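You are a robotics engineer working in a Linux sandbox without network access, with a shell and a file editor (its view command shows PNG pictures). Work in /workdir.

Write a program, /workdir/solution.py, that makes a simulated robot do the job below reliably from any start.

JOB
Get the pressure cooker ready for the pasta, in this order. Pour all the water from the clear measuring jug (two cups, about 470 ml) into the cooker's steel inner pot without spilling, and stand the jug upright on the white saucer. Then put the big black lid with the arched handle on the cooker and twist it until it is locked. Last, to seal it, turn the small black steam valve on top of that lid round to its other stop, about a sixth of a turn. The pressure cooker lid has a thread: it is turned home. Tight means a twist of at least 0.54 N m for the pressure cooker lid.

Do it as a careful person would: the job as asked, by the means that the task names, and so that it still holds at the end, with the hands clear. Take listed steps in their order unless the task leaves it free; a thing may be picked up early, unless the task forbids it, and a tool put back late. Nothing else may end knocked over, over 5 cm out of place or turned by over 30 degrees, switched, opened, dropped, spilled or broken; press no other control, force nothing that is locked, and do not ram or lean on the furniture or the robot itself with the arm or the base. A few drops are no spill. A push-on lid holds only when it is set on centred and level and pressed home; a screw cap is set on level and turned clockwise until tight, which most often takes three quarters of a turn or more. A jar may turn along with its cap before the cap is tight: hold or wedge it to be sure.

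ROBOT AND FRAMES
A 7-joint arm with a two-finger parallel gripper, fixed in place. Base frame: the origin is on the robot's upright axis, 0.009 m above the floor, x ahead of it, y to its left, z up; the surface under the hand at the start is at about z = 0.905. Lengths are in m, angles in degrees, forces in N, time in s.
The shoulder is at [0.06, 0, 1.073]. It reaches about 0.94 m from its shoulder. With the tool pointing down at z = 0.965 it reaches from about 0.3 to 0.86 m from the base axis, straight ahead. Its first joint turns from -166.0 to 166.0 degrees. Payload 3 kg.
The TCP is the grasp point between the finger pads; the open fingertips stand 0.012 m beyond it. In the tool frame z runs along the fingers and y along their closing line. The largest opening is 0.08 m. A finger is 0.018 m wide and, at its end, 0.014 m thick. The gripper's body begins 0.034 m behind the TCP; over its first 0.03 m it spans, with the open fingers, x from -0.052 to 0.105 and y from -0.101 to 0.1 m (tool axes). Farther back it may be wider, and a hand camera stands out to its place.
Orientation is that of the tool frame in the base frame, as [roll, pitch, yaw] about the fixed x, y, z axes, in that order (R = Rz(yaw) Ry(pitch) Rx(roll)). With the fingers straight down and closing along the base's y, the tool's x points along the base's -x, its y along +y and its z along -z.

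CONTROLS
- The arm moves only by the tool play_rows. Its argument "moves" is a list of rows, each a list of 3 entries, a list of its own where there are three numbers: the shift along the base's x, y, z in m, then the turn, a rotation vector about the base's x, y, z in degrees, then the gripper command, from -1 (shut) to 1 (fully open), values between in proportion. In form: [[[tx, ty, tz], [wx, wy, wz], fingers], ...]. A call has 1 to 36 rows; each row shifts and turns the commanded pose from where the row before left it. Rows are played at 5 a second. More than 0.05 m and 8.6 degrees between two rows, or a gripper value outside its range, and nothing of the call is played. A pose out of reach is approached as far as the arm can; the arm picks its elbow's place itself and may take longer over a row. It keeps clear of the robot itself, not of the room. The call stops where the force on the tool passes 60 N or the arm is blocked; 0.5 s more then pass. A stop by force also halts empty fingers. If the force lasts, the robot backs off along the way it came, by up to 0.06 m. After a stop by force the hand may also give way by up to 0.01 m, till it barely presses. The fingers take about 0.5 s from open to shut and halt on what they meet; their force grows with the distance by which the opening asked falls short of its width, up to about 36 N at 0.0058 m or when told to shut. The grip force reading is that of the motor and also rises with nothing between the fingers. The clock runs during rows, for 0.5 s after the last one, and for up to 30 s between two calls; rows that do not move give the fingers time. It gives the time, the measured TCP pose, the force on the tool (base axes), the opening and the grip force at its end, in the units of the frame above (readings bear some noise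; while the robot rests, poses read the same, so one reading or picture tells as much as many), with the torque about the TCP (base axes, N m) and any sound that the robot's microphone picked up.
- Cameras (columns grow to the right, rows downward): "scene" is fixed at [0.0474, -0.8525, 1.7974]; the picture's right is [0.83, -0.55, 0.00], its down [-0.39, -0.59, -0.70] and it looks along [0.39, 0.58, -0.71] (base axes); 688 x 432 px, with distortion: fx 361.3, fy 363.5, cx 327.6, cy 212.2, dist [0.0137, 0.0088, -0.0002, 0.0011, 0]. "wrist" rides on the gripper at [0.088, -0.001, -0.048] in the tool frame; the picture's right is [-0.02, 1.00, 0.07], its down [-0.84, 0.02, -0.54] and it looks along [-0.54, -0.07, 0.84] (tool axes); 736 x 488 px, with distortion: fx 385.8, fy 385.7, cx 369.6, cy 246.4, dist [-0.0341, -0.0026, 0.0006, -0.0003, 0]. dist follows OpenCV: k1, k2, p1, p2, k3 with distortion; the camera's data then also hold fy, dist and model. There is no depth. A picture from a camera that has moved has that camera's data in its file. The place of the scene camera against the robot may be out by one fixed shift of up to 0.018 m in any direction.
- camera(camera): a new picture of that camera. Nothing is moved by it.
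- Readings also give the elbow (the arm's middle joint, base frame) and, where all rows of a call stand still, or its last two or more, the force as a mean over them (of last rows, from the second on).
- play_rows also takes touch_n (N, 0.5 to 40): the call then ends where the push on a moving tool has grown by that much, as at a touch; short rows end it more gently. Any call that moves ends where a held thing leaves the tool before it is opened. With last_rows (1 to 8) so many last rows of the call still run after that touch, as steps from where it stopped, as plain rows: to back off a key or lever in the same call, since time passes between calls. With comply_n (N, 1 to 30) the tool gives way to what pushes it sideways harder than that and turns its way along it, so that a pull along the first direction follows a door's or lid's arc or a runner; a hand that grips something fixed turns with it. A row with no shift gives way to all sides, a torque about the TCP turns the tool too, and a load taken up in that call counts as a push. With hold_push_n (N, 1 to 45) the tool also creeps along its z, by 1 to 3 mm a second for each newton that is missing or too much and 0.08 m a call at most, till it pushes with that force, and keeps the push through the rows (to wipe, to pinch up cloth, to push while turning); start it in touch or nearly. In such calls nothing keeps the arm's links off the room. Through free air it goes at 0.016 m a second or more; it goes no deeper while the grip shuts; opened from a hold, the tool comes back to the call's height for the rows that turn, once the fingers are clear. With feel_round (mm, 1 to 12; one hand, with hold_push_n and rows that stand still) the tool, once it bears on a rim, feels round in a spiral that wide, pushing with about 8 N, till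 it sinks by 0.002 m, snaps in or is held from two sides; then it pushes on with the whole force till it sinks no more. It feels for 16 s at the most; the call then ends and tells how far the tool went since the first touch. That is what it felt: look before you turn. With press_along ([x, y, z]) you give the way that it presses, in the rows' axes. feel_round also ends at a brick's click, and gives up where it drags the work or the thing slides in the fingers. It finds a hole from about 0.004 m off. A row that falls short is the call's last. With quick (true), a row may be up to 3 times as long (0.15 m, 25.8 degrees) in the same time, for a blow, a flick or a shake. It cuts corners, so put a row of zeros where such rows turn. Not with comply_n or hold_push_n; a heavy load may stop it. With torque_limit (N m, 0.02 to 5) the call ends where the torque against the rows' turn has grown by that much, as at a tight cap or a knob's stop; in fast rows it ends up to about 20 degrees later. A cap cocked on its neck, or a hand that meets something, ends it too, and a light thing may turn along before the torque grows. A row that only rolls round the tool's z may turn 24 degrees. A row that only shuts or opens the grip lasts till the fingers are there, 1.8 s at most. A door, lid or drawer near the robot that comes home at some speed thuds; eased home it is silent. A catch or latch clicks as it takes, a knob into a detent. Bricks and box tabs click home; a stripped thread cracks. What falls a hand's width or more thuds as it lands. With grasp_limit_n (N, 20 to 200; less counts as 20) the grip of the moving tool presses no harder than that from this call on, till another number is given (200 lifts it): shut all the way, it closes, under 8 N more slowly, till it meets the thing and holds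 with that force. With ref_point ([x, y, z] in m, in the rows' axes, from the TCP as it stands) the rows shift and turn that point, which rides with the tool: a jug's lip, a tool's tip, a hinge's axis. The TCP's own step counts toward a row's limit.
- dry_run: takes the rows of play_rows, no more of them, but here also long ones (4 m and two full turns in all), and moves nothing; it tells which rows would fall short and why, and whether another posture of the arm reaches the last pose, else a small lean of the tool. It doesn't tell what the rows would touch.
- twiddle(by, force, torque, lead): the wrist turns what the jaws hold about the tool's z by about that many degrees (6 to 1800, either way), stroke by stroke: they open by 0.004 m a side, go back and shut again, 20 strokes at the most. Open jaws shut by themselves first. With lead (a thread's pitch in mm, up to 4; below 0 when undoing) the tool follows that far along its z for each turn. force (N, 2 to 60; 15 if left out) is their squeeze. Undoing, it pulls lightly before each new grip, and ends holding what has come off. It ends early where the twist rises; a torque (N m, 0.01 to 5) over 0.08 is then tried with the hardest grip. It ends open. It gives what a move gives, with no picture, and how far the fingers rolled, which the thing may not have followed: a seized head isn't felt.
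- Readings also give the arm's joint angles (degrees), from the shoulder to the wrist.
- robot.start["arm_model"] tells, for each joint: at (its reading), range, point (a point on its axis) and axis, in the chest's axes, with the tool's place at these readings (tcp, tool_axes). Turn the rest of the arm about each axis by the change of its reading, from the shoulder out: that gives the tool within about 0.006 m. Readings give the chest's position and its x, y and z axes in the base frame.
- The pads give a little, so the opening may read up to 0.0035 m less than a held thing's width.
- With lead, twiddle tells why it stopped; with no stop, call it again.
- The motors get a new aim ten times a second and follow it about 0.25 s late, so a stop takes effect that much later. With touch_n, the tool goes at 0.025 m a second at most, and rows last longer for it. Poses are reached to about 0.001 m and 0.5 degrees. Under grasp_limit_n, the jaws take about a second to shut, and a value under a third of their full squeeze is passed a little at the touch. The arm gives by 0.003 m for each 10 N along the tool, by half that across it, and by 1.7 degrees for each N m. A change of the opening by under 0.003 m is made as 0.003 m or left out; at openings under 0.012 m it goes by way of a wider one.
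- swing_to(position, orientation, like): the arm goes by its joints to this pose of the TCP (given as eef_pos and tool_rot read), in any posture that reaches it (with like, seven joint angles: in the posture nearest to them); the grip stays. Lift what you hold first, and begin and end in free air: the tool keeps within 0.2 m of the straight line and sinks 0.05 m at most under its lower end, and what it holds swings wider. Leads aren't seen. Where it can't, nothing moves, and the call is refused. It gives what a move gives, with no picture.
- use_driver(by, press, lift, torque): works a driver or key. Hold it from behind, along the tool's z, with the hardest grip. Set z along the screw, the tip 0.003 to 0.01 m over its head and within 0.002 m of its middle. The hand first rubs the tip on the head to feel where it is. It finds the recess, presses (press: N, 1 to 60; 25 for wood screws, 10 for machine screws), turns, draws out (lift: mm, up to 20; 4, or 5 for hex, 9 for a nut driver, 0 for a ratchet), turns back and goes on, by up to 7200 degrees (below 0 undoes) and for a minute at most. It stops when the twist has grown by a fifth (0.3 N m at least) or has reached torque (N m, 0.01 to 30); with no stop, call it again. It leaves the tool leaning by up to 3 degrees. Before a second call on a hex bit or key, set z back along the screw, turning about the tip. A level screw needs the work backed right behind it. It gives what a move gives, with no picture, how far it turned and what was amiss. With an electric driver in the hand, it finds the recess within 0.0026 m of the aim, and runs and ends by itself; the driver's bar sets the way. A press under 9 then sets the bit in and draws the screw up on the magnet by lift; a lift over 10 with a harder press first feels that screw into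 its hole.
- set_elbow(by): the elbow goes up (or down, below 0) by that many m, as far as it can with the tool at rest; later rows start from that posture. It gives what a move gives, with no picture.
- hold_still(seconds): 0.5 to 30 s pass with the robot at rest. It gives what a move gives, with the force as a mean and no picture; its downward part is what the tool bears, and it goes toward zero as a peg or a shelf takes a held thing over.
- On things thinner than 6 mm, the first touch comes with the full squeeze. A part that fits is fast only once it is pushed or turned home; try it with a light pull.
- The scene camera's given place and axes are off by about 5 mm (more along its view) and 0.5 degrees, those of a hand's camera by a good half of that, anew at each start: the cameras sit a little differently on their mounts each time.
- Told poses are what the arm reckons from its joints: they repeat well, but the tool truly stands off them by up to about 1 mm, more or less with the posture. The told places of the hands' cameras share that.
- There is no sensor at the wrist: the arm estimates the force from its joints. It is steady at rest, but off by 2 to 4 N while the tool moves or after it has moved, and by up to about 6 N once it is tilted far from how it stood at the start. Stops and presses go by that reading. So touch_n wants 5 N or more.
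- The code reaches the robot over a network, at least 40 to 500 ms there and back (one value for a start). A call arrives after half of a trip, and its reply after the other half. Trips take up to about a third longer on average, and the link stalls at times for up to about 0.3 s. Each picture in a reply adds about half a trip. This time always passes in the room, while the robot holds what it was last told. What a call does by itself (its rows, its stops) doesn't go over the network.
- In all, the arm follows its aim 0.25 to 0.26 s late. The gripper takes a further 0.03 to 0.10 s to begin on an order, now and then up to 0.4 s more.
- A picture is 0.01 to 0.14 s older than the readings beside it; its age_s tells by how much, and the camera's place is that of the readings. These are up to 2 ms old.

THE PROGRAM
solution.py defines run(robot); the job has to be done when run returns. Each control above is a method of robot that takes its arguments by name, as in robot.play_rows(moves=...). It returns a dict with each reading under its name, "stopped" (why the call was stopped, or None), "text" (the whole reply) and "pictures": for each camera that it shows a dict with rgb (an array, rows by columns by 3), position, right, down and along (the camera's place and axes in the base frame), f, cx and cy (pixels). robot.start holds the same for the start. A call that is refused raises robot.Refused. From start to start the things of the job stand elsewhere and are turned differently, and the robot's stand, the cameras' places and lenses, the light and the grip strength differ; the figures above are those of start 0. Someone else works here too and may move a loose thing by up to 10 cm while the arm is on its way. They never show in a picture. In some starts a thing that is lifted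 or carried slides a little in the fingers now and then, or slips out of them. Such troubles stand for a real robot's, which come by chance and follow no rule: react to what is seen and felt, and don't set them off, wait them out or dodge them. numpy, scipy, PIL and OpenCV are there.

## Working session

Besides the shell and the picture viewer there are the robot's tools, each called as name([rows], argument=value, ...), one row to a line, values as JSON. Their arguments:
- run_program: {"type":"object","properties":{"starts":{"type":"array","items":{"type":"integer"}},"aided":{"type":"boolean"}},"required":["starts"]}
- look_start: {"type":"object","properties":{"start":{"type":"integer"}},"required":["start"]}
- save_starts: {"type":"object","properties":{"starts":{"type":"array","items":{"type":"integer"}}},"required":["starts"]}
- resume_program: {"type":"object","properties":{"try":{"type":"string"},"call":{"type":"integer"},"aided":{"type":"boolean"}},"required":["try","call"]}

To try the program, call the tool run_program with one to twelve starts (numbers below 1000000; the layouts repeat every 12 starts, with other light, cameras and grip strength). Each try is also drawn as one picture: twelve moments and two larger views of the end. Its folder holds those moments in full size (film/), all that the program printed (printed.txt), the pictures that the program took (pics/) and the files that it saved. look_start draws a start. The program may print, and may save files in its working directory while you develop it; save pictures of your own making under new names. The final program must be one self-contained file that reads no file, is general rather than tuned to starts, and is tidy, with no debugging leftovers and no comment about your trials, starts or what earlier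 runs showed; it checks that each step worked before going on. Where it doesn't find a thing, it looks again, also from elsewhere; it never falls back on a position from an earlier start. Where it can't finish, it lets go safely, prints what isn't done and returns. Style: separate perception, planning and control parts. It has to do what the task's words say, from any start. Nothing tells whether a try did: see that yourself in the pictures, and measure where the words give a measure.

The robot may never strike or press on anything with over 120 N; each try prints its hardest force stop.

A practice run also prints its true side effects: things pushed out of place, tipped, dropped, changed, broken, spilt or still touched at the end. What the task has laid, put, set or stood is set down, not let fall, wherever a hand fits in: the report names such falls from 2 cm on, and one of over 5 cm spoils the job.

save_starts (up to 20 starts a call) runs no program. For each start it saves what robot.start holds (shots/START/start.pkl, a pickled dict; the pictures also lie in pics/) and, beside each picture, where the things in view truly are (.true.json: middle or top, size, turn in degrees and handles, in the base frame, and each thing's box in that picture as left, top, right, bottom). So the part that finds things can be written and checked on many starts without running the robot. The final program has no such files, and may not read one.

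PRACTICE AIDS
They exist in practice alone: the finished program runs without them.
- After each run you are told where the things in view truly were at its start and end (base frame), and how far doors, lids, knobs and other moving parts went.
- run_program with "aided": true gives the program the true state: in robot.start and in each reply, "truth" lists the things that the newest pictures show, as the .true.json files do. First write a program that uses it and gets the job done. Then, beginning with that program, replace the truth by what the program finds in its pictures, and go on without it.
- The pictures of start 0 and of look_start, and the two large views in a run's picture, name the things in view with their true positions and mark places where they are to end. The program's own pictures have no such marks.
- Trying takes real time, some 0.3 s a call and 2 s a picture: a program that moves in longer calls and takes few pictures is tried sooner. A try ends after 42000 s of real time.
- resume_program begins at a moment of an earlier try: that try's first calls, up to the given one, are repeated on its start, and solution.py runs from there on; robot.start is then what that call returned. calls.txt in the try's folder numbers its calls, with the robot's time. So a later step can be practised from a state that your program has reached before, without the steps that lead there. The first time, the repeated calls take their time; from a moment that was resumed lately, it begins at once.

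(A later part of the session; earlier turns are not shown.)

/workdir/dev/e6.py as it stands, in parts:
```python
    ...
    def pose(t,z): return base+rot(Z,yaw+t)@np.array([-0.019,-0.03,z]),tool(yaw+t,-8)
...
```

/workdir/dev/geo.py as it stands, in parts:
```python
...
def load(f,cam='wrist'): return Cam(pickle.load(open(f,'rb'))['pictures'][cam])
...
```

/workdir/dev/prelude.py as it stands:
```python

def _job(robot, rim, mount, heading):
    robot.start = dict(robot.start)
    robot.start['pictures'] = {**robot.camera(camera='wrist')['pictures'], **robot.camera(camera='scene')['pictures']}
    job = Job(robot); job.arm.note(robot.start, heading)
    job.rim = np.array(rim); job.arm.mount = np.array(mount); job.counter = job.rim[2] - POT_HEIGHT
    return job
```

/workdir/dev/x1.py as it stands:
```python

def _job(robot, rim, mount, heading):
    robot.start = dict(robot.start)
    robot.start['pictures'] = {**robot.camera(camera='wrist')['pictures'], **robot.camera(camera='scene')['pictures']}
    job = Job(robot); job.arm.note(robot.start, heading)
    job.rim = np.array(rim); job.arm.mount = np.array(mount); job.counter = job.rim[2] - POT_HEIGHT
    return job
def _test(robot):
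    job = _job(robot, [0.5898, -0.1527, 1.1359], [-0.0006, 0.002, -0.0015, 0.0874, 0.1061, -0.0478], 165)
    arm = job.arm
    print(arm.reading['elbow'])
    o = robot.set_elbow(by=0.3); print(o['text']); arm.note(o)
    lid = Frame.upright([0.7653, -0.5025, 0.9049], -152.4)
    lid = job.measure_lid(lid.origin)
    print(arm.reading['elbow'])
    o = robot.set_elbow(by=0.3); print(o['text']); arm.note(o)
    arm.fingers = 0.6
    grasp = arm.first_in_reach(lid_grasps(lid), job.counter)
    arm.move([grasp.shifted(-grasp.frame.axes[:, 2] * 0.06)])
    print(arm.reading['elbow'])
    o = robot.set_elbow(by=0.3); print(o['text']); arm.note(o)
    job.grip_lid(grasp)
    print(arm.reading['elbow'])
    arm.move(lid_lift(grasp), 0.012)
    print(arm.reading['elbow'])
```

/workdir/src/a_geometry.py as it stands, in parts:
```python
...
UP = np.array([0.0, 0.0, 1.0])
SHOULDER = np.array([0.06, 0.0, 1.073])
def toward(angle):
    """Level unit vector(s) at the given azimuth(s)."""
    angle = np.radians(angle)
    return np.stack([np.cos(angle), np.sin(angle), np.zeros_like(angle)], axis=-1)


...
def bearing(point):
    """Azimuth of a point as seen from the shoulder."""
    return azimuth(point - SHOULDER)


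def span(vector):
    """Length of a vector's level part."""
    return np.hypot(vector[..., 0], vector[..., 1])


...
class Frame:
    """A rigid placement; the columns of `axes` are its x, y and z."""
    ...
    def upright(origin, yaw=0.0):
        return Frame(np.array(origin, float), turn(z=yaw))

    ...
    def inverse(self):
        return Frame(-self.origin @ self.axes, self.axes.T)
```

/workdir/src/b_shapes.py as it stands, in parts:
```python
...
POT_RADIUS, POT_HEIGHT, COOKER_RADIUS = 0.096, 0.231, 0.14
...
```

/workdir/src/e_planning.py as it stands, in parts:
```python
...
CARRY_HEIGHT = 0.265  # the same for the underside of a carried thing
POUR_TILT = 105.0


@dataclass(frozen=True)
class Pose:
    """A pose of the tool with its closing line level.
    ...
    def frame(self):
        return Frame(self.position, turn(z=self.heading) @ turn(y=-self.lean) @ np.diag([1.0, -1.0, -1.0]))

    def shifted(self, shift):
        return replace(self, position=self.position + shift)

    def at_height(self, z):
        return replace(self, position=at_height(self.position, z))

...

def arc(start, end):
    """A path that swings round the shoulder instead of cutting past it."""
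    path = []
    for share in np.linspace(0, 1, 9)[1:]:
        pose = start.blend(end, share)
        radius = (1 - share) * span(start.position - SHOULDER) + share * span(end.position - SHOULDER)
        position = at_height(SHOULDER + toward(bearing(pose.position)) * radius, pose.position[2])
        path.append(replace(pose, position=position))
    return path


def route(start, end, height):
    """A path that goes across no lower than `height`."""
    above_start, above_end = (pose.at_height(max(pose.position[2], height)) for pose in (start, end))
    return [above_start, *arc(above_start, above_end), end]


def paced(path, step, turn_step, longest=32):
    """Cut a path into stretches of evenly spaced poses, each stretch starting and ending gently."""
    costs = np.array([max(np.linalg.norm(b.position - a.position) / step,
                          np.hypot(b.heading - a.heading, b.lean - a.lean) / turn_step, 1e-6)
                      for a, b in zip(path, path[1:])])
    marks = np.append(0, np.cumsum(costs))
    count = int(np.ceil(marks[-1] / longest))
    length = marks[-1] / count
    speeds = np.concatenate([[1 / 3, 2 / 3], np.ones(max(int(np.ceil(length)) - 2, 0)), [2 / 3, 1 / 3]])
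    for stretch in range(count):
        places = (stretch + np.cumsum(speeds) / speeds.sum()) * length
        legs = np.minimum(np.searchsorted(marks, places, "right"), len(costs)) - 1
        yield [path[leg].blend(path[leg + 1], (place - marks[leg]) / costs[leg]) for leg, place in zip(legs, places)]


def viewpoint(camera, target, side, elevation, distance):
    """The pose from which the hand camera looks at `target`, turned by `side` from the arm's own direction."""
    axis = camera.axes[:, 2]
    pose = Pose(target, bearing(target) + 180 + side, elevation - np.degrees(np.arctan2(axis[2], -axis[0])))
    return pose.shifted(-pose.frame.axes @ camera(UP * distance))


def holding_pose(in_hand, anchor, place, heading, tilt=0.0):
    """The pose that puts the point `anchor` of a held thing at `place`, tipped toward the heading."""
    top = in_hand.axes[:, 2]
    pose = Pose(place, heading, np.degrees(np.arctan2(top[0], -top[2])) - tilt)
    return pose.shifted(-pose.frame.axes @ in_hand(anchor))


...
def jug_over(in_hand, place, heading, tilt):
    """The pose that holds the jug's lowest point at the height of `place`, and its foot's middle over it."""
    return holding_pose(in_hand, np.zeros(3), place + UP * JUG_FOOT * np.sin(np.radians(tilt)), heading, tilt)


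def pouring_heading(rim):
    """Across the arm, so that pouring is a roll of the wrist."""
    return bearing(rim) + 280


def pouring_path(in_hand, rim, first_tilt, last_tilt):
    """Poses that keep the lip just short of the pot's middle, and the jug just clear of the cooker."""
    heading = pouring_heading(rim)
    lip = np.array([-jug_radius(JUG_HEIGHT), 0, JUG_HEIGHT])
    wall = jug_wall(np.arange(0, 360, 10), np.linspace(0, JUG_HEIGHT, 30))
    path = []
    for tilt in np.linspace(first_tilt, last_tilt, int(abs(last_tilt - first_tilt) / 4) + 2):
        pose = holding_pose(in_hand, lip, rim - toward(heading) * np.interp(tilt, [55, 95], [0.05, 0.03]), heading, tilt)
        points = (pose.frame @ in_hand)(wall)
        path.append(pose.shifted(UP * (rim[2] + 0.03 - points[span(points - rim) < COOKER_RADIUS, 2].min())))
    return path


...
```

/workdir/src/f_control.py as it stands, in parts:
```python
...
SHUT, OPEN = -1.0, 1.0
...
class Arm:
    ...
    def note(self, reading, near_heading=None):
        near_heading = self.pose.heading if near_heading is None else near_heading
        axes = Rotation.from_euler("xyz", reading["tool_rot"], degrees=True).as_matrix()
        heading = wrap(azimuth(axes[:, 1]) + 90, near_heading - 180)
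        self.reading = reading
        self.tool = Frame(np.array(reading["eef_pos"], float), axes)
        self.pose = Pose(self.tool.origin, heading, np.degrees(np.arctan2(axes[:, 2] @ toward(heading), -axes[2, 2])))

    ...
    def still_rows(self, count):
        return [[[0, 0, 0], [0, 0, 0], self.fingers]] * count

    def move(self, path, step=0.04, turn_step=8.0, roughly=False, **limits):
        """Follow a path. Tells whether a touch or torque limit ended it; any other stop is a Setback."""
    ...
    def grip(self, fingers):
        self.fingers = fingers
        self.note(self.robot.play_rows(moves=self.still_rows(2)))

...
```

```bash
cd /workdir && grep -v camera runs/019_start36/printed.txt | sed -n '12,45p' | cut -c1-210; echo; grep -v camera runs/019_start34/printed.txt | sed -n '22,100p' | cut -c1-190
```

```text
   find_saucer [ 0.1578 -0.4728  0.905 ] yaw 0.0 score 1.00
Done: find the saucer.
13 18.7 attempt [ 0.2765 -0.284   1.3867] F [-0.3, 1.6, 1.8] M [-0.12, -0.16, -0.03] 0.0802 0.1 [-40 -19 -10  89  -2 121   5] {'out of reach, appr': 'row 1'}
14 20.1 travel [ 0.2766 -0.2831  1.386 ] F [-0.7, 1.6, 1.4] M [-0.01, -0.03, 0.05] 0.0802 0.1 [-39 -19 -10  89  -2 122   5] 
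   find_jug [ 0.2171 -0.2791  0.905 ] yaw -267.9 score 0.70 water 0.0650
16 23.1 travel [ 0.2213 -0.282   1.216 ] F [-1.3, -1.3, 2.7] M [0.03, -0.12, 0.01] 0.0802 0.0 [-44 -25 -13 120  -3 110   6] 
   find_jug [ 0.2171 -0.279   0.9049] yaw -268.1 score 0.78 water 0.0648
18 27.4 travel [ 0.1208 -0.2675  1.1952] F [-2.0, -0.2, 1.7] M [0.13, -0.17, -0.08] 0.0802 0.1 [-71 -52  -4 144  -3  88 -68] 
20 31.4 travel [ 0.262  -0.1919  1.1959] F [-3.0, -1.5, 1.3] M [0.28, -0.29, 0.07] 0.0802 0.1 [-97 -64  30 141  27  99  38] 
   orient_jug [ 0.217  -0.2788  0.9053] yaw -268.1 score 0.86 water 0.0646
22 dry every row is in reach
23 39.1 travel [ 0.2127 -0.1843  1.068 ] F [0.4, 2.2, 1.7] M [-0.1, 0.02, -0.06] 0.0399 0.1 [ -64  -67   14  169   11   74 -152] 
   fit_jug [ 0.2177 -0.2783  0.9053] yaw -268.2 score 0.75 water 0.0644
25 42.3 take_jug [ 0.2144 -0.184   1.0187] F [-0.9, -0.6, 0.8] M [0.22, -0.05, -0.07] 0.0399 0.0 [ -79  -72   34  174   32   73 -167] 
26 43.5 take_jug [ 0.2143 -0.184   1.0188] F [-0.8, 1.4, 2.1] M [0.1, -0.28, -0.05] 0.011 43.0 [ -79  -72   33  174   31   73 -167] 
   fit_jug [ 0.2177 -0.2781  0.9053] yaw -268.1 score 0.70 water 0.0643
28 49.2 take_jug [ 0.2169 -0.2362  1.1633] F [0.8, -1.7, -6.1] M [0.67, 0.01, 0.17] 0.011 42.8 [ -94  -44   23  138   19  101 -171] 
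29 54.6 take_jug [ 0.216  -0.2383  1.3314] F [0.5, -1.4, -4.8] M [0.39, 0.0, -0.01] 0.011 43.2 [ -96  -35   20  108   16  123 -167] 
   track True [ 0.3  0.3 -0.1  0.1] 0.92
31 59.6 pour [ 0.5516 -0.3231  1.3476] F [-0.2, -0.4, -5.8] M [0.51, -0.3, 0.04] 0.011 42.6 [ -56   37   46   27  -10  128 -106] {'out of reach, appr': 'row 20 (row 20: the arm is stretched; short by 0.012 m an
Setback: a pose was out of reach.
32 64.2 free_hand [ 0.2161 -0.2363  1.3306] F [-1.8, -1.1, -3.7] M [0.54, -0.35, -0.02] 0.011 42.8 [ -88  -34   15  109   14  122 -163] 
33 69.8 free_hand [ 0.216  -0.2365  1.2184] F [-1.8, 0.8, -3.5] M [0.26, -0.18, 0.11] 0.011 43.2 [ -87  -40   16  130   15  107 -166] 
34 75.5 free_hand [ 0.2162 -0.2362  1.1059] F [-1.1, -0.4, -4.6] M [0.32, -0.18, 0.0] 0.011 43.4 [ -86  -42   19  147   17   91 -167] 
35 81.1 free_hand [ 0.2149 -0.1846  1.021 ] F [-1.8, -2.3, -1.4] M [-0.04, -0.4, 0.08] 0.011 43.6 [ -78  -73   33  174   31   72 -167] 
36 82.7 let_go [ 0.215  -0.1844  1.0207] F [-2.2, 1.5, 1.1] M [-0.14, -0.24, 0.02] 0.06 0.2 [ -78  -72   33  174   31   72 -166] 
37 84.1 let_go [ 0.2152 -0.1843  1.0494] F [-0.5, -0.5, -0.6] M [0.18, -0.12, -0.02] 0.06 0.1 [ -80  -73   30  170   28   77 -167] 
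38 86.0 free_hand [ 0.2144 -0.185   1.1953] F [-0.2, -1.4, 1.7] M [0.2, -0.05, -0.07] 0.06 0.1 [ -86  -68   21  148   18   94 -167] 
39 87.3 attempt [ 0.2149 -0.1846  1.1951] F [0.1, -1.6, 1.1] M [0.3, 0.06, -0.07] 0.06 0.0 [ -65  -63   10  149    7   90 -152] {'out of reach, appr': 'row 1'}
40 92.1 travel [ 0.2755 -0.2834  1.3869] F [-1.8, 0.0, 0.4] M [0.02, -0.19, 0.05] 0.06 0.0 [-127  -34   44   87   20  126  -26] 
   find_jug [ 0.2184 -0.2777  0.9049] yaw -267.4 score 0.77 water 0.0650
42 95.0 travel [ 0.2236 -0.2797  1.2154] F [-1.7, -0.4, 2.7] M [-0.01, 0.05, 0.08] 0.06 0.1 [-126  -42   46  119   17  115  -29] 
   find_jug [ 0.2181 -0.2777  0.9049] yaw -267.7 score 0.79 water 0.0648
44 98.4 travel [ 0.1215 -0.2664  1.1957] F [-1.5, -0.1, -0.3] M [0.18, -0.23, -0.13] 0.06 0.1 [-102  -56   16  144   13   90  -88] 

   orient_jug [ 0.1939 -0.3628  0.9237] yaw 66.6 score 0.64 water 0.0650
23 dry every row is in reach
24 37.8 travel [ 0.2316 -0.277   1.0867] F [0.4, 1.6, 0.0] M [-0.21, 0.22, -0.03] 0.04 0.1 [-12 -55 -37 153 -35  77 -94] 
   fit_jug [ 0.1938 -0.3627  0.9237] yaw 65.9 score 0.58 water 0.0640
26 41.2 take_jug [ 0.2312 -0.2764  1.0368] F [-1.3, 1.0, -0.1] M [-0.27, -0.1, -0.04] 0.04 0.1 [-13 -53 -41 159 -38  69 -93] 
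27 42.4 take_jug [ 0.2313 -0.2763  1.0368] F [-1.4, 0.8, -0.2] M [0.02, -0.15, -0.23] 0.0111 30.6 [-13 -53 -41 159 -38  69 -93] 
   fit_jug [ 0.1938 -0.3624  0.9237] yaw 66.2 score 0.65 water 0.0639
29 48.0 take_jug [ 0.2101 -0.3235  1.1804] F [0.0, 2.4, -6.5] M [-0.09, 0.15, -0.03] 0.0111 31.1 [  -4  -50  -48  129  -17   95 -106] 
30 53.4 take_jug [ 0.2097 -0.3255  1.3476] F [0.9, -0.1, -6.7] M [0.1, 0.19, -0.13] 0.0111 31.0 [   2  -40  -44   99  -10  115 -105] 
   track True [12.4 -0.3 -0.5 -0.3] 0.87
32 57.6 pour [ 0.4459 -0.3938  1.3811] F [1.2, 0.5, -6.2] M [-0.09, 0.04, 0.09] 0.0111 30.8 [ 105  -36 -114   28  -21  133 -104] {'out of reach, appr': 'row 15 (row 15: the arm is stretched;
Setback: a pose was out of reach.
33 61.2 free_hand [ 0.2091 -0.324   1.3488] F [0.3, 0.4, -6.0] M [0.1, 0.0, 0.16] 0.0111 31.1 [ 18 -51 -46  98 -19 119 -93] 
34 66.8 free_hand [ 0.2094 -0.3248  1.2371] F [1.2, 2.5, -5.6] M [-0.12, 0.04, 0.31] 0.0111 30.4 [ 12 -60 -49 119 -24 107 -93] 
35 72.4 free_hand [ 0.2095 -0.3236  1.1247] F [0.3, 2.2, -4.6] M [-0.11, -0.04, 0.08] 0.0111 31.3 [  8 -66 -57 135 -32  95 -93] 
36 74.8 free_hand [ 0.2105 -0.3254  1.0997] F [-0.3, 2.3, -3.9] M [-0.17, -0.02, 0.17] 0.0111 31.0 [  8 -66 -59 137 -34  93 -94] {'stopped in row 9': 'the force on the tool changed by as muc
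37 76.2 let_go [ 0.21   -0.3252  1.1   ] F [0.5, 3.0, 2.2] M [-0.28, 0.04, -0.01] 0.0599 0.7 [  7 -67 -59 138 -34  92 -94] 
38 77.6 let_go [ 0.2102 -0.3248  1.1295] F [-0.4, 0.3, -1.4] M [-0.09, 0.05, 0.04] 0.0599 0.1 [  8 -65 -56 134 -31  96 -94] 
39 79.2 free_hand [ 0.2102 -0.325   1.2136] F [-0.4, 0.8, -0.1] M [-0.29, 0.25, -0.1] 0.0599 0.1 [ 11 -61 -50 122 -26 104 -93] 
40 81.3 attempt [ 0.21   -0.3246  1.2135] F [-0.5, 2.0, -1.5] M [-0.44, 0.02, -0.17] 0.0599 0.1 [ -49  -30  -18  124    5   96 -130] {'out of reach, appr': 'row 1'}
41 85.9 travel [ 0.1551 -0.3413  1.4041] F [-1.1, 2.5, 1.2] M [-0.38, -0.04, -0.06] 0.0599 0.0 [-80 -18   4  86   0 122  -6] 
   find_jug [ 0.21   -0.3222  0.9234] yaw 58.8 score 0.69 water 0.0647
43 88.7 travel [ 0.1947 -0.3298  1.2356] F [0.9, 1.8, -0.6] M [-0.36, -0.06, 0.09] 0.0599 0.0 [-80 -20  10 113   1 111  -6] 
   find_jug [ 0.2099 -0.322   0.9234] yaw 58.8 score 0.68 water 0.0649
45 92.0 travel [ 0.1067 -0.3219  1.2131] F [-0.9, -0.8, 0.3] M [-0.07, -0.08, 0.02] 0.0599 0.0 [-69 -44 -10 136  -5  86 -66] 
47 96.0 travel [ 0.2458 -0.2252  1.2134] F [0.5, -0.1, 0.7] M [-0.34, 0.05, 0.0] 0.0599 0.0 [-94 -57  26 138  21  95  44] 
   orient_jug [ 0.2099 -0.3219  0.9237] yaw 58.8 score 0.74 water 0.0652
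49 dry every row is in reach
50 102.9 travel [ 0.2589 -0.241   1.0863] F [0.0, 1.2, 2.2] M [-0.15, 0.02, 0.06] 0.04 0.1 [ -44  -46   -4  157   -7   68 -103] 
   fit_jug [ 0.2101 -0.3218  0.9236] yaw 58.9 score 0.69 water 0.0643
52 106.0 take_jug [ 0.2594 -0.2412  1.0364] F [-1.9, 1.7, 1.0] M [-0.3, -0.09, 0.17] 0.04 0.0 [ -43  -43   -5  162   -8   60 -102] 
53 107.3 take_jug [ 0.2594 -0.2411  1.0363] F [-1.0, 1.0, 1.0] M [-0.36, -0.16, 0.25] 0.0111 31.0 [ -43  -43   -5  162   -8   60 -102] 
   fit_jug [ 0.2101 -0.3218  0.9237] yaw 58.2 score 0.66 water 0.0641
55 112.9 take_jug [ 0.2325 -0.2865  1.1815] F [-1.2, 1.3, -5.6] M [-0.06, -0.3, -0.22] 0.0111 31.4 [ -42  -37  -20  135    4   89 -116] 
56 118.3 take_jug [ 0.2321 -0.2864  1.3492] F [-1.4, 1.7, -5.0] M [0.01, -0.05, -0.09] 0.0111 30.4 [ -38  -30  -20  105    7  111 -112] 
   track True [14.3 -0.8  0.6 -0.6] 0.83
58 122.5 pour [ 0.4464 -0.392   1.3827] F [-0.7, 1.9, -5.2] M [-0.08, 0.06, -0.01] 0.0111 31.2 [ -47   28  -14   29   27  133 -118] {'out of reach, appr': 'row 15 (row 15: the arm is stretch
Setback: a pose was out of reach.
59 126.1 free_hand [ 0.2321 -0.2858  1.3484] F [-0.2, 2.2, -6.0] M [-0.03, -0.11, 0.05] 0.0111 30.8 [ -37  -31  -20  105    7  111 -111] 
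60 131.7 free_hand [ 0.2318 -0.2858  1.2364] F [-1.2, 2.3, -4.2] M [-0.29, -0.09, 0.05] 0.0111 30.6 [ -40  -36  -20  126    5   96 -114] 
61 137.3 free_hand [ 0.2323 -0.2858  1.124 ] F [-0.8, 1.9, -4.0] M [-0.18, -0.12, 0.02] 0.0111 30.6 [ -41  -37  -22  143    3   81 -117] 
62 139.7 free_hand [ 0.2321 -0.2865  1.0998] F [-0.7, 3.2, -4.2] M [-0.11, 0.04, -0.02] 0.0111 30.9 [ -41  -36  -23  146    3   77 -118] {'stopped in row 9': 'the force on the tool changed b
63 140.9 let_go [ 0.2325 -0.2866  1.1005] F [-0.5, 3.6, 1.9] M [-0.4, -0.05, -0.1] 0.0596 0.5 [ -41  -36  -23  146    3   77 -118] 
64 142.3 let_go [ 0.2323 -0.2865  1.1294] F [0.1, 1.6, -2.4] M [-0.23, 0.08, -0.14] 0.0596 0.1 [ -40  -37  -22  142    3   81 -117] 
65 144.0 free_hand [ 0.2322 -0.286   1.2138] F [0.9, 1.2, -1.2] M [-0.28, 0.2, -0.05] 0.0596 0.0 [ -40  -37  -20  130    4   93 -114] 
66 145.1 attempt [ 0.2321 -0.286   1.2134] F [-0.3, 1.7, 0.7] M [-0.19, 0.14, -0.03] 0.0596 0.0 [ -51  -35  -13  130    8   94 -120] {'out of reach, appr': 'row 1'}
67 149.5 travel [ 0.1559 -0.3418  1.405 ] F [1.1, 1.4, 0.6] M [-0.32, 0.19, -0.15] 0.0596 0.1 [-85 -18   8  85   1 122  -8] 
   find_jug [ 0.2703 -0.5602  0.9234] yaw -39.7 score 0.71 water 0.0599
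69 153.0 travel [ 0.2536 -0.5665  1.2364] F [0.3, 0.9, 1.7] M [-0.27, 0.08, 0.19] 0.0596 0.0 [-75  36  10  39  -6 129   1] 
   find_jug [ 0.2697 -0.5621  0.9234] yaw -39.4 score 0.73 water 0.0589
71 156.4 travel [ 0.1675 -0.5536  1.213 ] F [-0.4, -0.5, 1.6] M [-0.14, 0.05, -0.06] 0.0596 0.1 [-92   0  13  98   1  82 -65] 
73 160.3 travel [ 0.3125 -0.4683  1.2133] F [0.2, 1.4, 0.3] M [-0.26, 0.01, -0.05] 0.0596 0.1 [-82  -6  20 105   1  80  62] 
   orient_jug [ 0.2697 -0.5622  0.9236] yaw -39.0 score 0.69 water 0.0583
75 dry every row is in reach
76 164.9 travel [ 0.3433 -0.6224  1.0857] F [1.0, 0.6, 1.2] M [-0.3, 0.11, 0.11] 0.0396 0.0 [-87  30  29  78 -16  80 -18] 
   fit_jug [ 0.2699 -0.5624  0.9237] yaw -39.1 score 0.61 water 0.0558
78 168.1 take_jug [ 0.3433 -0.6207  1.0369] F [-1.9, 1.2, 1.0] M [-0.44, -0.07, -0.13] 0.0396 0.0 [-87  31  28  83 -16  74 -17] 
79 169.3 take_jug [ 0.3435 -0.6208  1.0368] F [-1.2, 0.3, 1.1] M [-0.37, -0.05, -0.06] 0.0111 30.8 [-87  31  28  83 -16  74 -17] 
   fit_jug [ 0.2704 -0.5619  0.9236] yaw -39.0 score 0.36 water 0.0562
81 174.9 take_jug [ 0.3023 -0.5876  1.1799] F [-0.1, 0.3, -4.1] M [-0.34, -0.07, -0.17] 0.0111 30.5 [-100    4   31  102    8   58  -33] 
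82 180.3 take_jug [ 0.3022 -0.5876  1.3483] F [-1.4, 1.6, -5.0] M [-0.28, -0.12, -0.48] 0.0111 31.1 [-101   11   36   70    2   84  -27] 
   track False [0. 0. 0. 0.] 0.22
84 182.5 follow_jug [ 0.3032 -0.5876  1.3483] F [0.4, 1.7, -3.4] M [-0.35, 0.0, -0.12] 0.0111 30.9 [-99  10  34  72   0  83 -17] 
   track True [17.7  2.3  0.5 -2.2] 0.76
86 187.6 pour [ 0.4214 -0.4704  1.3832] F [0.8, 1.6, -5.1] M [-0.25, 0.13, 0.01] 0.0111 31.0 [-75  34  43  27  -6 123 -82] {'out of reach, appr': 'row 21 (row 21: the arm is stretched; short
Setback: a pose was out of reach.
87 191.8 free_hand [ 0.3024 -0.5869  1.35  ] F [-2.4, 1.6, -2.5] M [-0.16, -0.02, -0.04] 0.0111 31.6 [-90  10  23  70   4  85 -29] 
88 197.4 free_hand [ 0.3029 -0.5878  1.237 ] F [-0.8, 0.5, -4.1] M [-0.18, 0.19, 0.04] 0.0111 30.3 [-90   4  21  94   8  67 -33] 
89 203.0 free_hand [ 0.3024 -0.5866  1.1247] F [0.2, 1.5, -3.5] M [-0.34, 0.19, 0.14] 0.0111 31.3 [-88   5  19 109   9  51 -35] 
90 205.5 free_hand [ 0.3021 -0.5884  1.1016] F [-0.9, 3.5, -1.8] M [-0.4, 0.11, -0.3] 0.0111 31.6 [-87   7  18 110   9  48 -35] {'stopped in row 9': 'the force on the tool changed by as much
91 206.9 let_go [ 0.3027 -0.5881  1.1035] F [0.7, 2.3, 4.3] M [-0.26, 0.04, -0.14] 0.0596 0.8 [-87   7  18 110   9  48 -35] 
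92 208.3 let_go [ 0.3025 -0.5872  1.1316] F [-0.8, 0.6, -0.7] M [-0.2, 0.06, -0.17] 0.0596 0.1 [-87   5  18 108   9  52 -35] 
93 209.9 free_hand [ 0.3019 -0.5871  1.2133] F [-2.4, 1.1, 0.5] M [-0.27, -0.03, -0.21] 0.0596 0.0 [-86   4  16  98   9  64 -34] 
94 210.8 attempt [ 0.302  -0.5872  1.2129] F [-2.4, 1.1, 0.4] M [-0.25, -0.03, -0.21] 0.0596 0.1 [-86   4  16  98   9  63 -34] {'out of reach, appr': 'row 1'}
95 213.6 travel [ 0.1553 -0.3405  1.4055] F [0.1, 1.5, -1.5] M [-0.29, -0.07, -0.12] 0.0596 0.1 [-91 -19  12  85   2 122  -9] 
   find_jug [ 0.2988 -0.6178  0.9234] yaw 75.3 score 0.76 water 0.0593
97 217.7 travel [ 0.2522 -0.5561  1.2764] F [-0.1, 2.7, -0.6] M [-0.31, -0.07, 0.07] 0.0596 0.0 [-76  41  19  24 -13 136   2] {'out of reach, appr': 'row 8 (row 8: the arm is stretched; shor
   find_jug [ 0.2875 -0.6253  0.9234] yaw -90.7 score 0.51 water 0.0587
99 221.9 travel [ 0.1848 -0.617   1.2125] F [-0.8, 0.7, 1.3] M [-0.19, 0.08, -0.18] 0.0596 0.0 [-93  13  17  81  -3  85 -62] 
```

View /workdir/runs/019_start34/film.png

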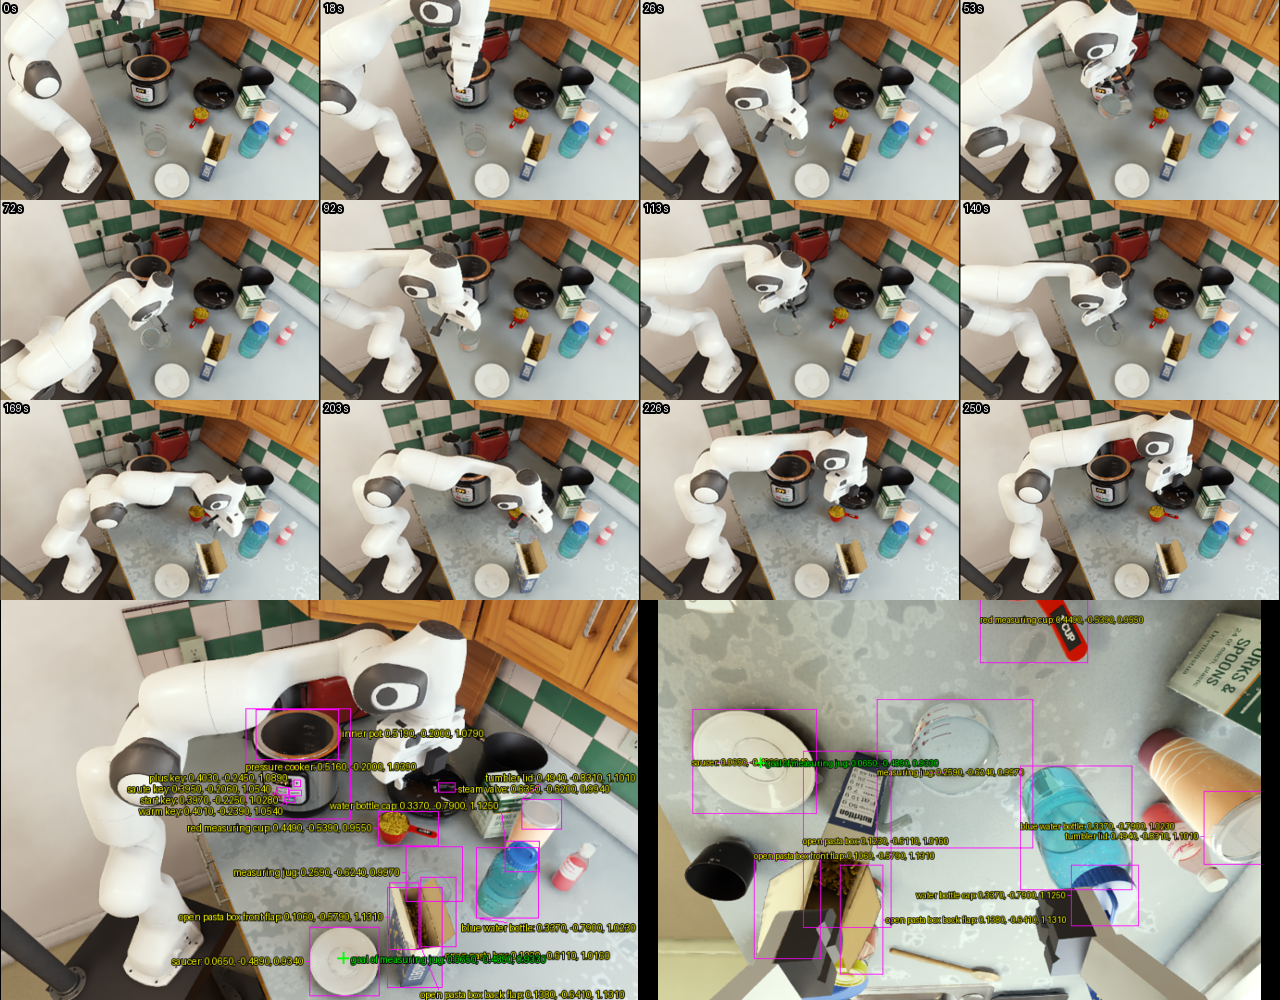

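```bash
cd /workdir && for s in 25 26 27 28 29 31 32 33 35; do echo "== $s"; grep -E "grip_lid|lock_lid" runs/019_start$s/printed.txt | tail -n +5 | sed -E 's/\[[0-9. -]*\] F/F/' | cut -c1-150; done; echo; grep -B3 -A6 "the tool went" runs/019_start27/printed.txt | cut -c1-260
echo min j4 per run/step; for s in 25 26 27 28 29 31 32 33 35; do python3 - <<EOF
import re
best={}
for l in open('runs/019_start$s/printed.txt'):
    m=re.match(r'(\d+) [\d.]+ (\w+) .* [\d.]+ [\d.]+ \[([-\d ]+)\]',l)
    if m:
        q=[int(x) for x in m.group(3).split()]
        best[m.group(2)]=min(best.get(m.group(2),999),q[3])
print($s,{k:v for k,v in best.items() if v<60})
EOF
done
```

```text
== 25
86 167.4 grip_lid F [-0.8, 1.5, 0.4] M [-0.17, -0.11, 0.29] 0.0323 51.8 [ 23  -9  10 105   1  83  44] 
87 175.6 lock_lid F [0.5, -0.3, -1.4] M [0.28, -0.63, 0.3] 0.0321 50.3 [ 21  -9  12 105   2  83  81] {'stopped in row 32': 'the torque grew by the amo
== 26
85 173.4 grip_lid F [-0.3, 1.1, 0.6] M [0.24, -0.14, 0.0] 0.0322 45.3 [  1  -8  18 104   3  84  43] 
86 181.5 lock_lid F [-0.7, 0.2, 0.9] M [0.01, 0.42, 0.93] 0.0325 44.7 [ -1  -8  20 104   3  84  82] 
== 27
87 183.2 grip_lid F [-1.1, -2.9, 2.1] M [0.78, -0.78, -0.11] 0.032 59.0 [  5 -16  13 112   3  84  43] 
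88 190.2 lock_lid F [2.0, -0.3, 5.1] M [-0.23, 1.05, 0.04] 0.032 59.3 [  2 -16  16 112   4  84  77] {'stopped in row 30': 'the torque grew by the amou
== 28
87 189.5 grip_lid F [-1.8, -1.8, 1.1] M [0.14, -0.41, -0.05] 0.0321 46.0 [ -2 -14  23 107   5  85  41] 
88 196.6 lock_lid F [-1.1, -2.0, 2.9] M [0.49, -0.49, 0.09] 0.0321 46.2 [ -5 -14  26 108   6  85  77] {'stopped in row 31': 'the torque grew by the am
== 29
86 169.9 grip_lid F [2.5, 1.7, 0.4] M [0.14, -0.2, 0.0] 0.0324 38.4 [ -3 -17  13 113   4  83  41] 
87 176.9 lock_lid F [-1.0, 0.1, 0.7] M [0.13, -1.05, 0.13] 0.0328 38.2 [ -7 -18  17 114   6  83  77] {'stopped in row 32': 'the torque grew by the amo
== 31
86 183.7 grip_lid F [-0.8, -2.0, 0.8] M [0.42, -0.43, 0.19] 0.032 40.7 [  1 -13  16 108   4  85  42] 
87 191.4 lock_lid F [-0.6, 0.2, -0.8] M [0.2, -0.78, 0.27] 0.032 40.8 [ -2 -14  19 108   5  85  77] {'stopped in row 31': 'the torque grew by the amou
== 32
87 164.1 grip_lid F [-1.1, -0.7, 3.5] M [0.03, -1.39, 0.16] 0.032 66.6 [-38  -4  14  98   1  86  44] 
88 172.1 lock_lid F [-3.0, 1.2, -0.6] M [-0.16, -0.37, 0.95] 0.032 67.3 [-38  -4  14  98   1  86  84] 
89 173.7 lock_lid F [1.4, 0.8, 2.7] M [0.59, 0.81, 0.23] 0.032 66.8 [-38  -4  14  98   1  86  87] {'stopped in row 4': 'the torque grew by the amount 
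== 33
85 184.8 grip_lid F [3.5, -3.0, 0.9] M [0.13, 0.88, 0.02] 0.032 57.0 [  1 -10  19 105   3  85  42] 
86 193.3 lock_lid F [0.5, -1.2, 3.6] M [-0.5, 0.83, 0.01] 0.032 57.0 [ -1 -10  21 105   4  85  78] {'stopped in row 31': 'the torque grew by the amoun
== 35
87 176.8 grip_lid F [0.8, -1.1, 1.1] M [-0.06, -0.25, 0.15] 0.032 57.5 [-45  -5  17 100   2  85  44] 
88 183.6 lock_lid F [-0.8, -0.7, 5.3] M [0.75, 1.43, 0.11] 0.032 58.0 [-46  -5  17 100   2  84  80] {'stopped in row 31': 'the torque grew by the amou

77 camera scene
   find_pot [0.4831 0.2555 1.1424] yaw 0.0 score 0.38
78 153.5 lower_lid [0.5043 0.1685 1.2346] F [0.0, 0.4, -6.3] M [0.18, -0.22, -0.1] 0.032 55.9 [  6 -25  17 124  -9  65  49] {'stopped in row 22': 'the force on the tool changed by as much as was asked; the c'}
79 170.7 lower_lid [0.5042 0.1683 1.2346] F [7.0, 6.0, -8.8] M [0.69, -0.6, -0.13] 0.032 56.4 [  6 -25  17 123  -8  67  50] {'the tool went sinc': '[-0.0001, -0.0002, 0.0]'}
80 173.2 let_go [0.5041 0.1683 1.2347] F [0.7, 0.4, 0.6] M [0.05, 0.09, -0.11] 0.064 0.1 [  6 -24  17 123  -8  67  50] 
81 174.7 let_go [0.5029 0.1663 1.2656] F [0.9, 1.6, -1.1] M [-0.04, -0.01, -0.35] 0.064 0.1 [  5 -24  17 118  -8  73  48] 
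82 176.3 inspect_lid [0.5047 0.1678 1.3441] F [1.0, 0.2, 0.4] M [-0.04, 0.09, -0.17] 0.064 0.0 [  5 -11  13  90   2 101  44] 
83 camera wrist
   find_lid [0.5045 0.1681 1.1338] yaw 64.6 score 0.73
Done: put the lid on.
min j4 per run/step
25 {'pour': 56}
26 {'pour': 32}
27 {}
28 {'pour': 51}
29 {}
31 {'pour': 52}
32 {'travel': 57}
33 {}
35 {'take_lid': 56, 'grip_lid': 49}
```

```bash
cd /workdir && cat > dev/t13.py <<'EOF'
import re,glob,pickle,numpy as np
from scipy.spatial.transform import Rotation as R
m=pickle.load(open('shots/0/start.pkl','rb'))['arm_model']
def fk(q):
    P=np.array(m['point']+[m['tcp']]); A=np.array(m['axis']); T=np.array(m['tool_axes']).T
    for i in range(7):
        r=R.from_rotvec(A[i]*np.radians(q[i]-m['at'][i])).as_matrix()
        P[i+1:]=(P[i+1:]-P[i])@r.T+P[i]; A[i+1:]=A[i+1:]@r.T; T=r@T
    return P,T
for f in sorted(glob.glob('runs/019*/printed.txt')):
    for l in open(f):
        mm=re.match(r'(\d+) [\d.]+ (\w+) .* [\d.]+ [\d.]+ \[([-\d ]+)\]',l)
        if mm:
            q=[int(x) for x in mm.group(3).split()]
            if q[3]<58:
                P,T=fk(q); ax=T[:,2]; w=P[7]-ax*0.207-P[0]; al=w@ax
                print(f[9:16],mm.group(1),mm.group(2),q[3],round(np.linalg.norm(P[4]-P[0]),3),round(np.hypot(al,np.linalg.norm(w-ax*al)-0.088),3))
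EOF
python3 dev/t13.py
cat dev/prelude.py - > dev/x1.py <<'EOF'
def _test(robot):
    job = _job(robot, [0.554, -0.211, 1.153], [0]*6, 115)
    arm = job.arm; arm.fingers = SHUT
    arm.note(robot.play_rows(moves=arm.still_rows(6), hold_push_n=20))
    for stroke in (10, 10, 10, 3, 3, 2, 2, 2, 3):
        h = arm.pose.heading
        arm.move([replace(arm.pose, heading=h - stroke)], turn_step=1.4, hold_push_n=20, torque_limit=1.5)
        print('   heading', round(arm.pose.heading, 1))
    arm.grip(0.6)
    arm.move([arm.pose.shifted(UP*0.05)])
EOF
dev/build dev/x1.py
```

```text
start25 32 pour 56 0.696 0.694
start26 31 pour 32 0.719 0.717
start28 32 pour 51 0.704 0.702
start31 31 pour 52 0.702 0.701
start32 6 travel 57 0.695 0.695
start34 32 pour 28 0.719 0.719
start34 58 pour 29 0.719 0.719
start34 69 travel 39 0.715 0.715
start34 86 pour 27 0.719 0.719
start34 97 travel 24 0.719 0.719
start34 110 travel 26 0.719 0.719
start35 71 take_lid 56 0.696 0.695
start35 72 take_lid 56 0.696 0.695
start35 74 grip_lid 49 0.706 0.705
start35 75 grip_lid 49 0.706 0.705
start35 76 take_lid 56 0.696 0.696
start36 6 travel 57 0.695 0.695
start36 31 pour 27 0.719 0.719
start36 57 pour 25 0.719 0.719
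start36 83 pour 23 0.719 0.719
start36 109 pour 25 0.719 0.719
start36 135 pour 23 0.719 0.719
1183 solution.py
```

resume_program(try="019_start32", call=87)

```text
start 32: the program ran to its end; ended at 186 s after 14 calls; force stops 0; side effects: none; picture: runs/020_start32/film.png
truly, at the start (base frame, m): measuring jug middle [0.251, -0.33, 0.994], turned -104.0 degrees; inner pot middle [0.554, -0.211, 1.077], turned -92.0 degrees; saucer middle [0.019, -0.397, 0.931], turned 43.0 degrees; pressure cooker middle [0.55, -0.211, 1.037], turned -92.0 degrees; steam valve middle [0.64, -0.638, 0.992], turned to 0.0 degrees (shut 0.0, open 60.0); minus key middle [0.437, -0.168, 1.086], slid to -0.0 (shut 0.0, open 0.002); plus key middle [0.434, -0.247, 1.086], slid to -0.0 (shut 0.0, open 0.002); saute key middle [0.429, -0.208, 1.052], slid to -0.0 (shut 0.0, open 0.002)
truly, at the end (base frame, m): measuring jug middle [0.028, -0.379, 1.005], turned 64.0 degrees; saucer middle [0.019, -0.397, 0.931], turned 42.0 degrees; pressure cooker middle [0.55, -0.211, 1.037], turned -94.0 degrees; steam valve middle [0.489, -0.234, 1.213], turned to 0.0 degrees (shut 0.0, open 60.0); pressure cooker lid middle [0.554, -0.211, 1.197], turned 164.0 degrees; plus key middle [0.433, -0.241, 1.086], slid to -0.0 (shut 0.0, open 0.002); minus key middle [0.439, -0.162, 1.086], slid to -0.0 (shut 0.0, open 0.002); warm key middle [0.431, -0.235, 1.052], slid to -0.0 (shut 0.0, open 0.002); saute key middle [0.429, -0.201, 1.052], slid to -0.0 (shut 0.0, open 0.002); pressure key middle [0.436, -0.169, 1.052], slid to -0.0 (shut 0.0, open 0.002); start key middle [0.429, -0.221, 1.026], slid to -0.0 (shut 0.0, open 0.002); stop key middle [0.432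, -0.182, 1.026], slid to -0.0 (shut 0.0, open 0.002); kettle lid middle [0.839, 0.003, 1.136], turned to -0.0 degrees (shut 0.0, open 82.0); kettle middle [0.818, -0.015, 1.035], turned -137.0 degrees; kettle switch middle [0.734, 0.038, 0.959], turned to 0.0 degrees (shut 0.0, open 14.0)
truly, parts that move: steam valve turns from 0 (shut) to 60 (open) degrees: 0 at the start, 0 to 0 on the way, 0 at the end; minus key slides from 0 (shut) to 2 (open) mm: -0 at the start, -0 to -0 on the way, -0 at the end; plus key slides from 0 (shut) to 2 (open) mm: -0 at the start, -0 to -0 on the way, -0 at the end; saute key slides from 0 (shut) to 2 (open) mm: -0 at the start, -0 to -0 on the way, -0 at the end; pressure key slides from 0 (shut) to 2 (open) mm: -0 at the start, -0 to -0 on the way, -0 at the end; warm key slides from 0 (shut) to 2 (open) mm: -0 at the start, -0 to -0 on the way, -0 at the end; stop key slides from 0 (shut) to 2 (open) mm: -0 at the start, -0 to -0 on the way, -0 at the end; start key slides from 0 (shut) to 2 (open) mm: -0 at the start, -0 to -0 on the way, -0 at the end
```

```bash
cd /workdir && dev/last 1 170
```

```text
== /workdir/runs/020_start32
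1 camera wrist
2 camera scene
3 166.1 [ 0.5536 -0.2113  1.2424] F [0.9, -0.8, 23.1] M [0.45, 0.83, 0.05] 0.032 67.4 [-38  -4  14  98   1  86  44] 
4 168.7 [ 0.5536 -0.2114  1.2422] F [-1.6, 0.5, 16.8] M [-0.33, -1.32, 0.15] 0.032 67.0 [-38  -4  14  98   1  86  54] 
   heading 102.1
5 171.3 [ 0.5535 -0.2114  1.242 ] F [0.6, -0.1, 23.9] M [0.54, 1.04, 0.26] 0.032 67.8 [-38  -4  14  98   1  86  64] 
   heading 92.6
6 173.8 [ 0.5534 -0.2113  1.2419] F [0.1, 0.3, 26.4] M [0.92, 1.48, 0.58] 0.032 67.4 [-38  -4  14  98   1  86  73] 
   heading 82.9
7 175.4 [ 0.5534 -0.2113  1.2418] F [-1.4, -1.2, 25.4] M [1.03, 1.52, 0.57] 0.032 67.2 [-38  -4  14  98   1  86  76] 
   heading 79.9
8 177.0 [ 0.5534 -0.2113  1.2418] F [-2.5, -0.9, 22.4] M [0.39, -0.03, 0.54] 0.032 66.7 [-38  -4  14  98   1  86  79] 
   heading 77.0
9 178.3 [ 0.5534 -0.2113  1.2417] F [0.6, -1.6, 25.2] M [0.65, 1.59, 0.95] 0.032 67.0 [-38  -4  14  98   1  86  80] 
   heading 75.9
10 180.1 [ 0.5532 -0.2111  1.2417] F [0.0, -2.8, 22.8] M [0.5, 0.7, 1.87] 0.0321 67.3 [-38  -4  14  98   1  86  81] 
   heading 75.0
11 181.5 [ 0.5533 -0.2108  1.2417] F [-0.8, -2.9, 21.8] M [0.07, 0.04, 2.17] 0.0323 67.1 [-38  -4  14  98   1  86  82] 
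   heading 74.0
12 183.0 [ 0.5538 -0.2107  1.2415] F [2.2, -1.1, 19.1] M [0.0, -0.3, 2.17] 0.0326 66.8 [-38  -4  14  98   1  86  85] 
   heading 71.1
13 184.2 [ 0.5531 -0.2114  1.2301] F [-0.2, 0.0, 0.0] M [0.1, -0.16, 0.08] 0.0636 0.1 [-38  -4  14 100   1  85  89] 
14 185.6 [ 0.553  -0.2113  1.2806] F [-0.1, 2.0, -1.4] M [0.04, -0.08, 0.03] 0.0636 0.1 [-38  -3  14  91   0  92  89] 
```

```bash
cd /workdir && python3 - <<'EOF'
p='src/a_geometry.py'; s=open(p).read()
open(p,'w').write(s)
p='src/e_planning.py'; s=open(p).read()
s=s.replace('''POUR_TILT = 105.0
''','''POUR_TILT = 105.0
ARM_REACH = 0.705  # from the shoulder to the wrist, with the elbow still a little bent
WRIST_BEHIND, WRIST_ASIDE = 0.207, 0.088  # the wrist's place against the TCP and the tool's axis
''')
s=s.replace('''def arc(start, end):''','''def stretch(pose):
    """How far the wrist is from the shoulder in a pose."""
    axis = pose.frame.axes[:, 2]
    wrist = pose.position - axis * WRIST_BEHIND - SHOULDER
    return np.hypot(wrist @ axis, np.linalg.norm(np.cross(wrist, axis)) - WRIST_ASIDE)


def within_reach(pose):
    """The pose, drawn toward the shoulder as far as the arm's length demands."""
    while stretch(pose) > ARM_REACH and span(pose.position - SHOULDER) > 0.3:
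        pose = pose.shifted(-toward(bearing(pose.position)) * 0.004)
    return pose


def arc(start, end):''')
s=s.replace('''    return [above_start, *arc(above_start, above_end), end]''','''    return [*map(within_reach, [above_start, *arc(above_start, above_end)]), end]''')
s=s.replace('''    """Cut a path into stretches of evenly spaced poses, each stretch starting and ending gently."""''','''    """Cut a path into pieces of evenly spaced poses, each piece starting and ending gently."""''')
s=s.replace('''    for stretch in range(count):
        places = (stretch + np''','''    for piece in range(count):
        places = (piece + np''')
s=s.replace('''    return pose.shifted(-pose.frame.axes @ camera(UP * distance))''','''    return within_reach(pose.shifted(-pose.frame.axes @ camera(UP * distance)))''')
s=s.replace('''        pose = holding_pose(in_hand, lip, rim - toward(heading) * np.interp(tilt, [55, 95], [0.05, 0.03]), heading, tilt)
''','''        short = np.interp(tilt, [55, 95], [0.05, 0.03])
        pose = holding_pose(in_hand, lip, rim - toward(heading) * short, heading, tilt)
''')
open(p,'w').write(s)
p='src/f_control.py'; s=open(p).read()
s=s.replace('stretch','piece')
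open(p,'w').write(s)
EOF
cat > dev/t14.py <<'EOF'
for n in 'a_geometry b_shapes e_planning'.split(): exec(open(f'/workdir/src/{n}.py').read())
for counter in (0.895,0.935):
  for D in (0.45,0.50,0.56,0.62):
    out=[]
    for lean,sag,tilt in ((4,0,4),(4,0,22),(4,14,8),(4,20,2),(-10,0,10),(-10,14,8)):
        rim=at_height(SHOULDER+toward(0)*D,counter+POT_HEIGHT)
        jug=Frame.upright([0.3,-0.2,counter],0)
        g=Pose(jug([0.0945,0,0.113]),180,lean-sag)
        ih=g.frame.inverse()@jug
        h=pouring_heading(rim)
        b=jug_over(ih,at_height(rim+toward(h)*0.22,counter+CARRY_HEIGHT+0.02),h,tilt)
        P=pouring_path(ih,rim,0,117)
        out.append(f"{stretch(b):.3f}/{np.linalg.norm(within_reach(b).position-b.position):.2f} p{max(map(stretch,P)):.3f}")
    print(counter,D,' | '.join(out))
EOF
python3 dev/t14.py
```

```text
0.895 0.45 0.594/0.00 p0.563 | 0.660/0.00 p0.563 | 0.627/0.00 p0.542 | 0.612/0.00 p0.533 | 0.634/0.00 p0.542 | 0.637/0.00 p0.520
0.895 0.5 0.628/0.00 p0.595 | 0.692/0.00 p0.595 | 0.660/0.00 p0.576 | 0.646/0.00 p0.567 | 0.667/0.00 p0.576 | 0.670/0.00 p0.555
0.895 0.56 0.671/0.00 p0.636 | 0.733/0.04 p0.636 | 0.702/0.00 p0.619 | 0.688/0.00 p0.612 | 0.709/0.01 p0.619 | 0.713/0.01 p0.601
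0.895 0.62 0.717/0.02 p0.681 | 0.776/0.10 p0.681 | 0.747/0.06 p0.665 | 0.734/0.04 p0.658 | 0.753/0.06 p0.665 | 0.757/0.07 p0.648
0.935 0.45 0.624/0.00 p0.594 | 0.690/0.00 p0.594 | 0.656/0.00 p0.572 | 0.641/0.00 p0.563 | 0.663/0.00 p0.572 | 0.664/0.00 p0.549
0.935 0.5 0.657/0.00 p0.624 | 0.720/0.02 p0.624 | 0.688/0.00 p0.605 | 0.673/0.00 p0.596 | 0.694/0.00 p0.605 | 0.696/0.00 p0.583
0.935 0.56 0.698/0.00 p0.664 | 0.759/0.08 p0.664 | 0.728/0.03 p0.646 | 0.714/0.02 p0.638 | 0.735/0.04 p0.646 | 0.737/0.04 p0.626
0.935 0.62 0.742/0.05 p0.707 | 0.801/0.14 p0.707 | 0.771/0.09 p0.691 | 0.758/0.07 p0.683 | 0.777/0.10 p0.691 | 0.780/0.10 p0.672
```

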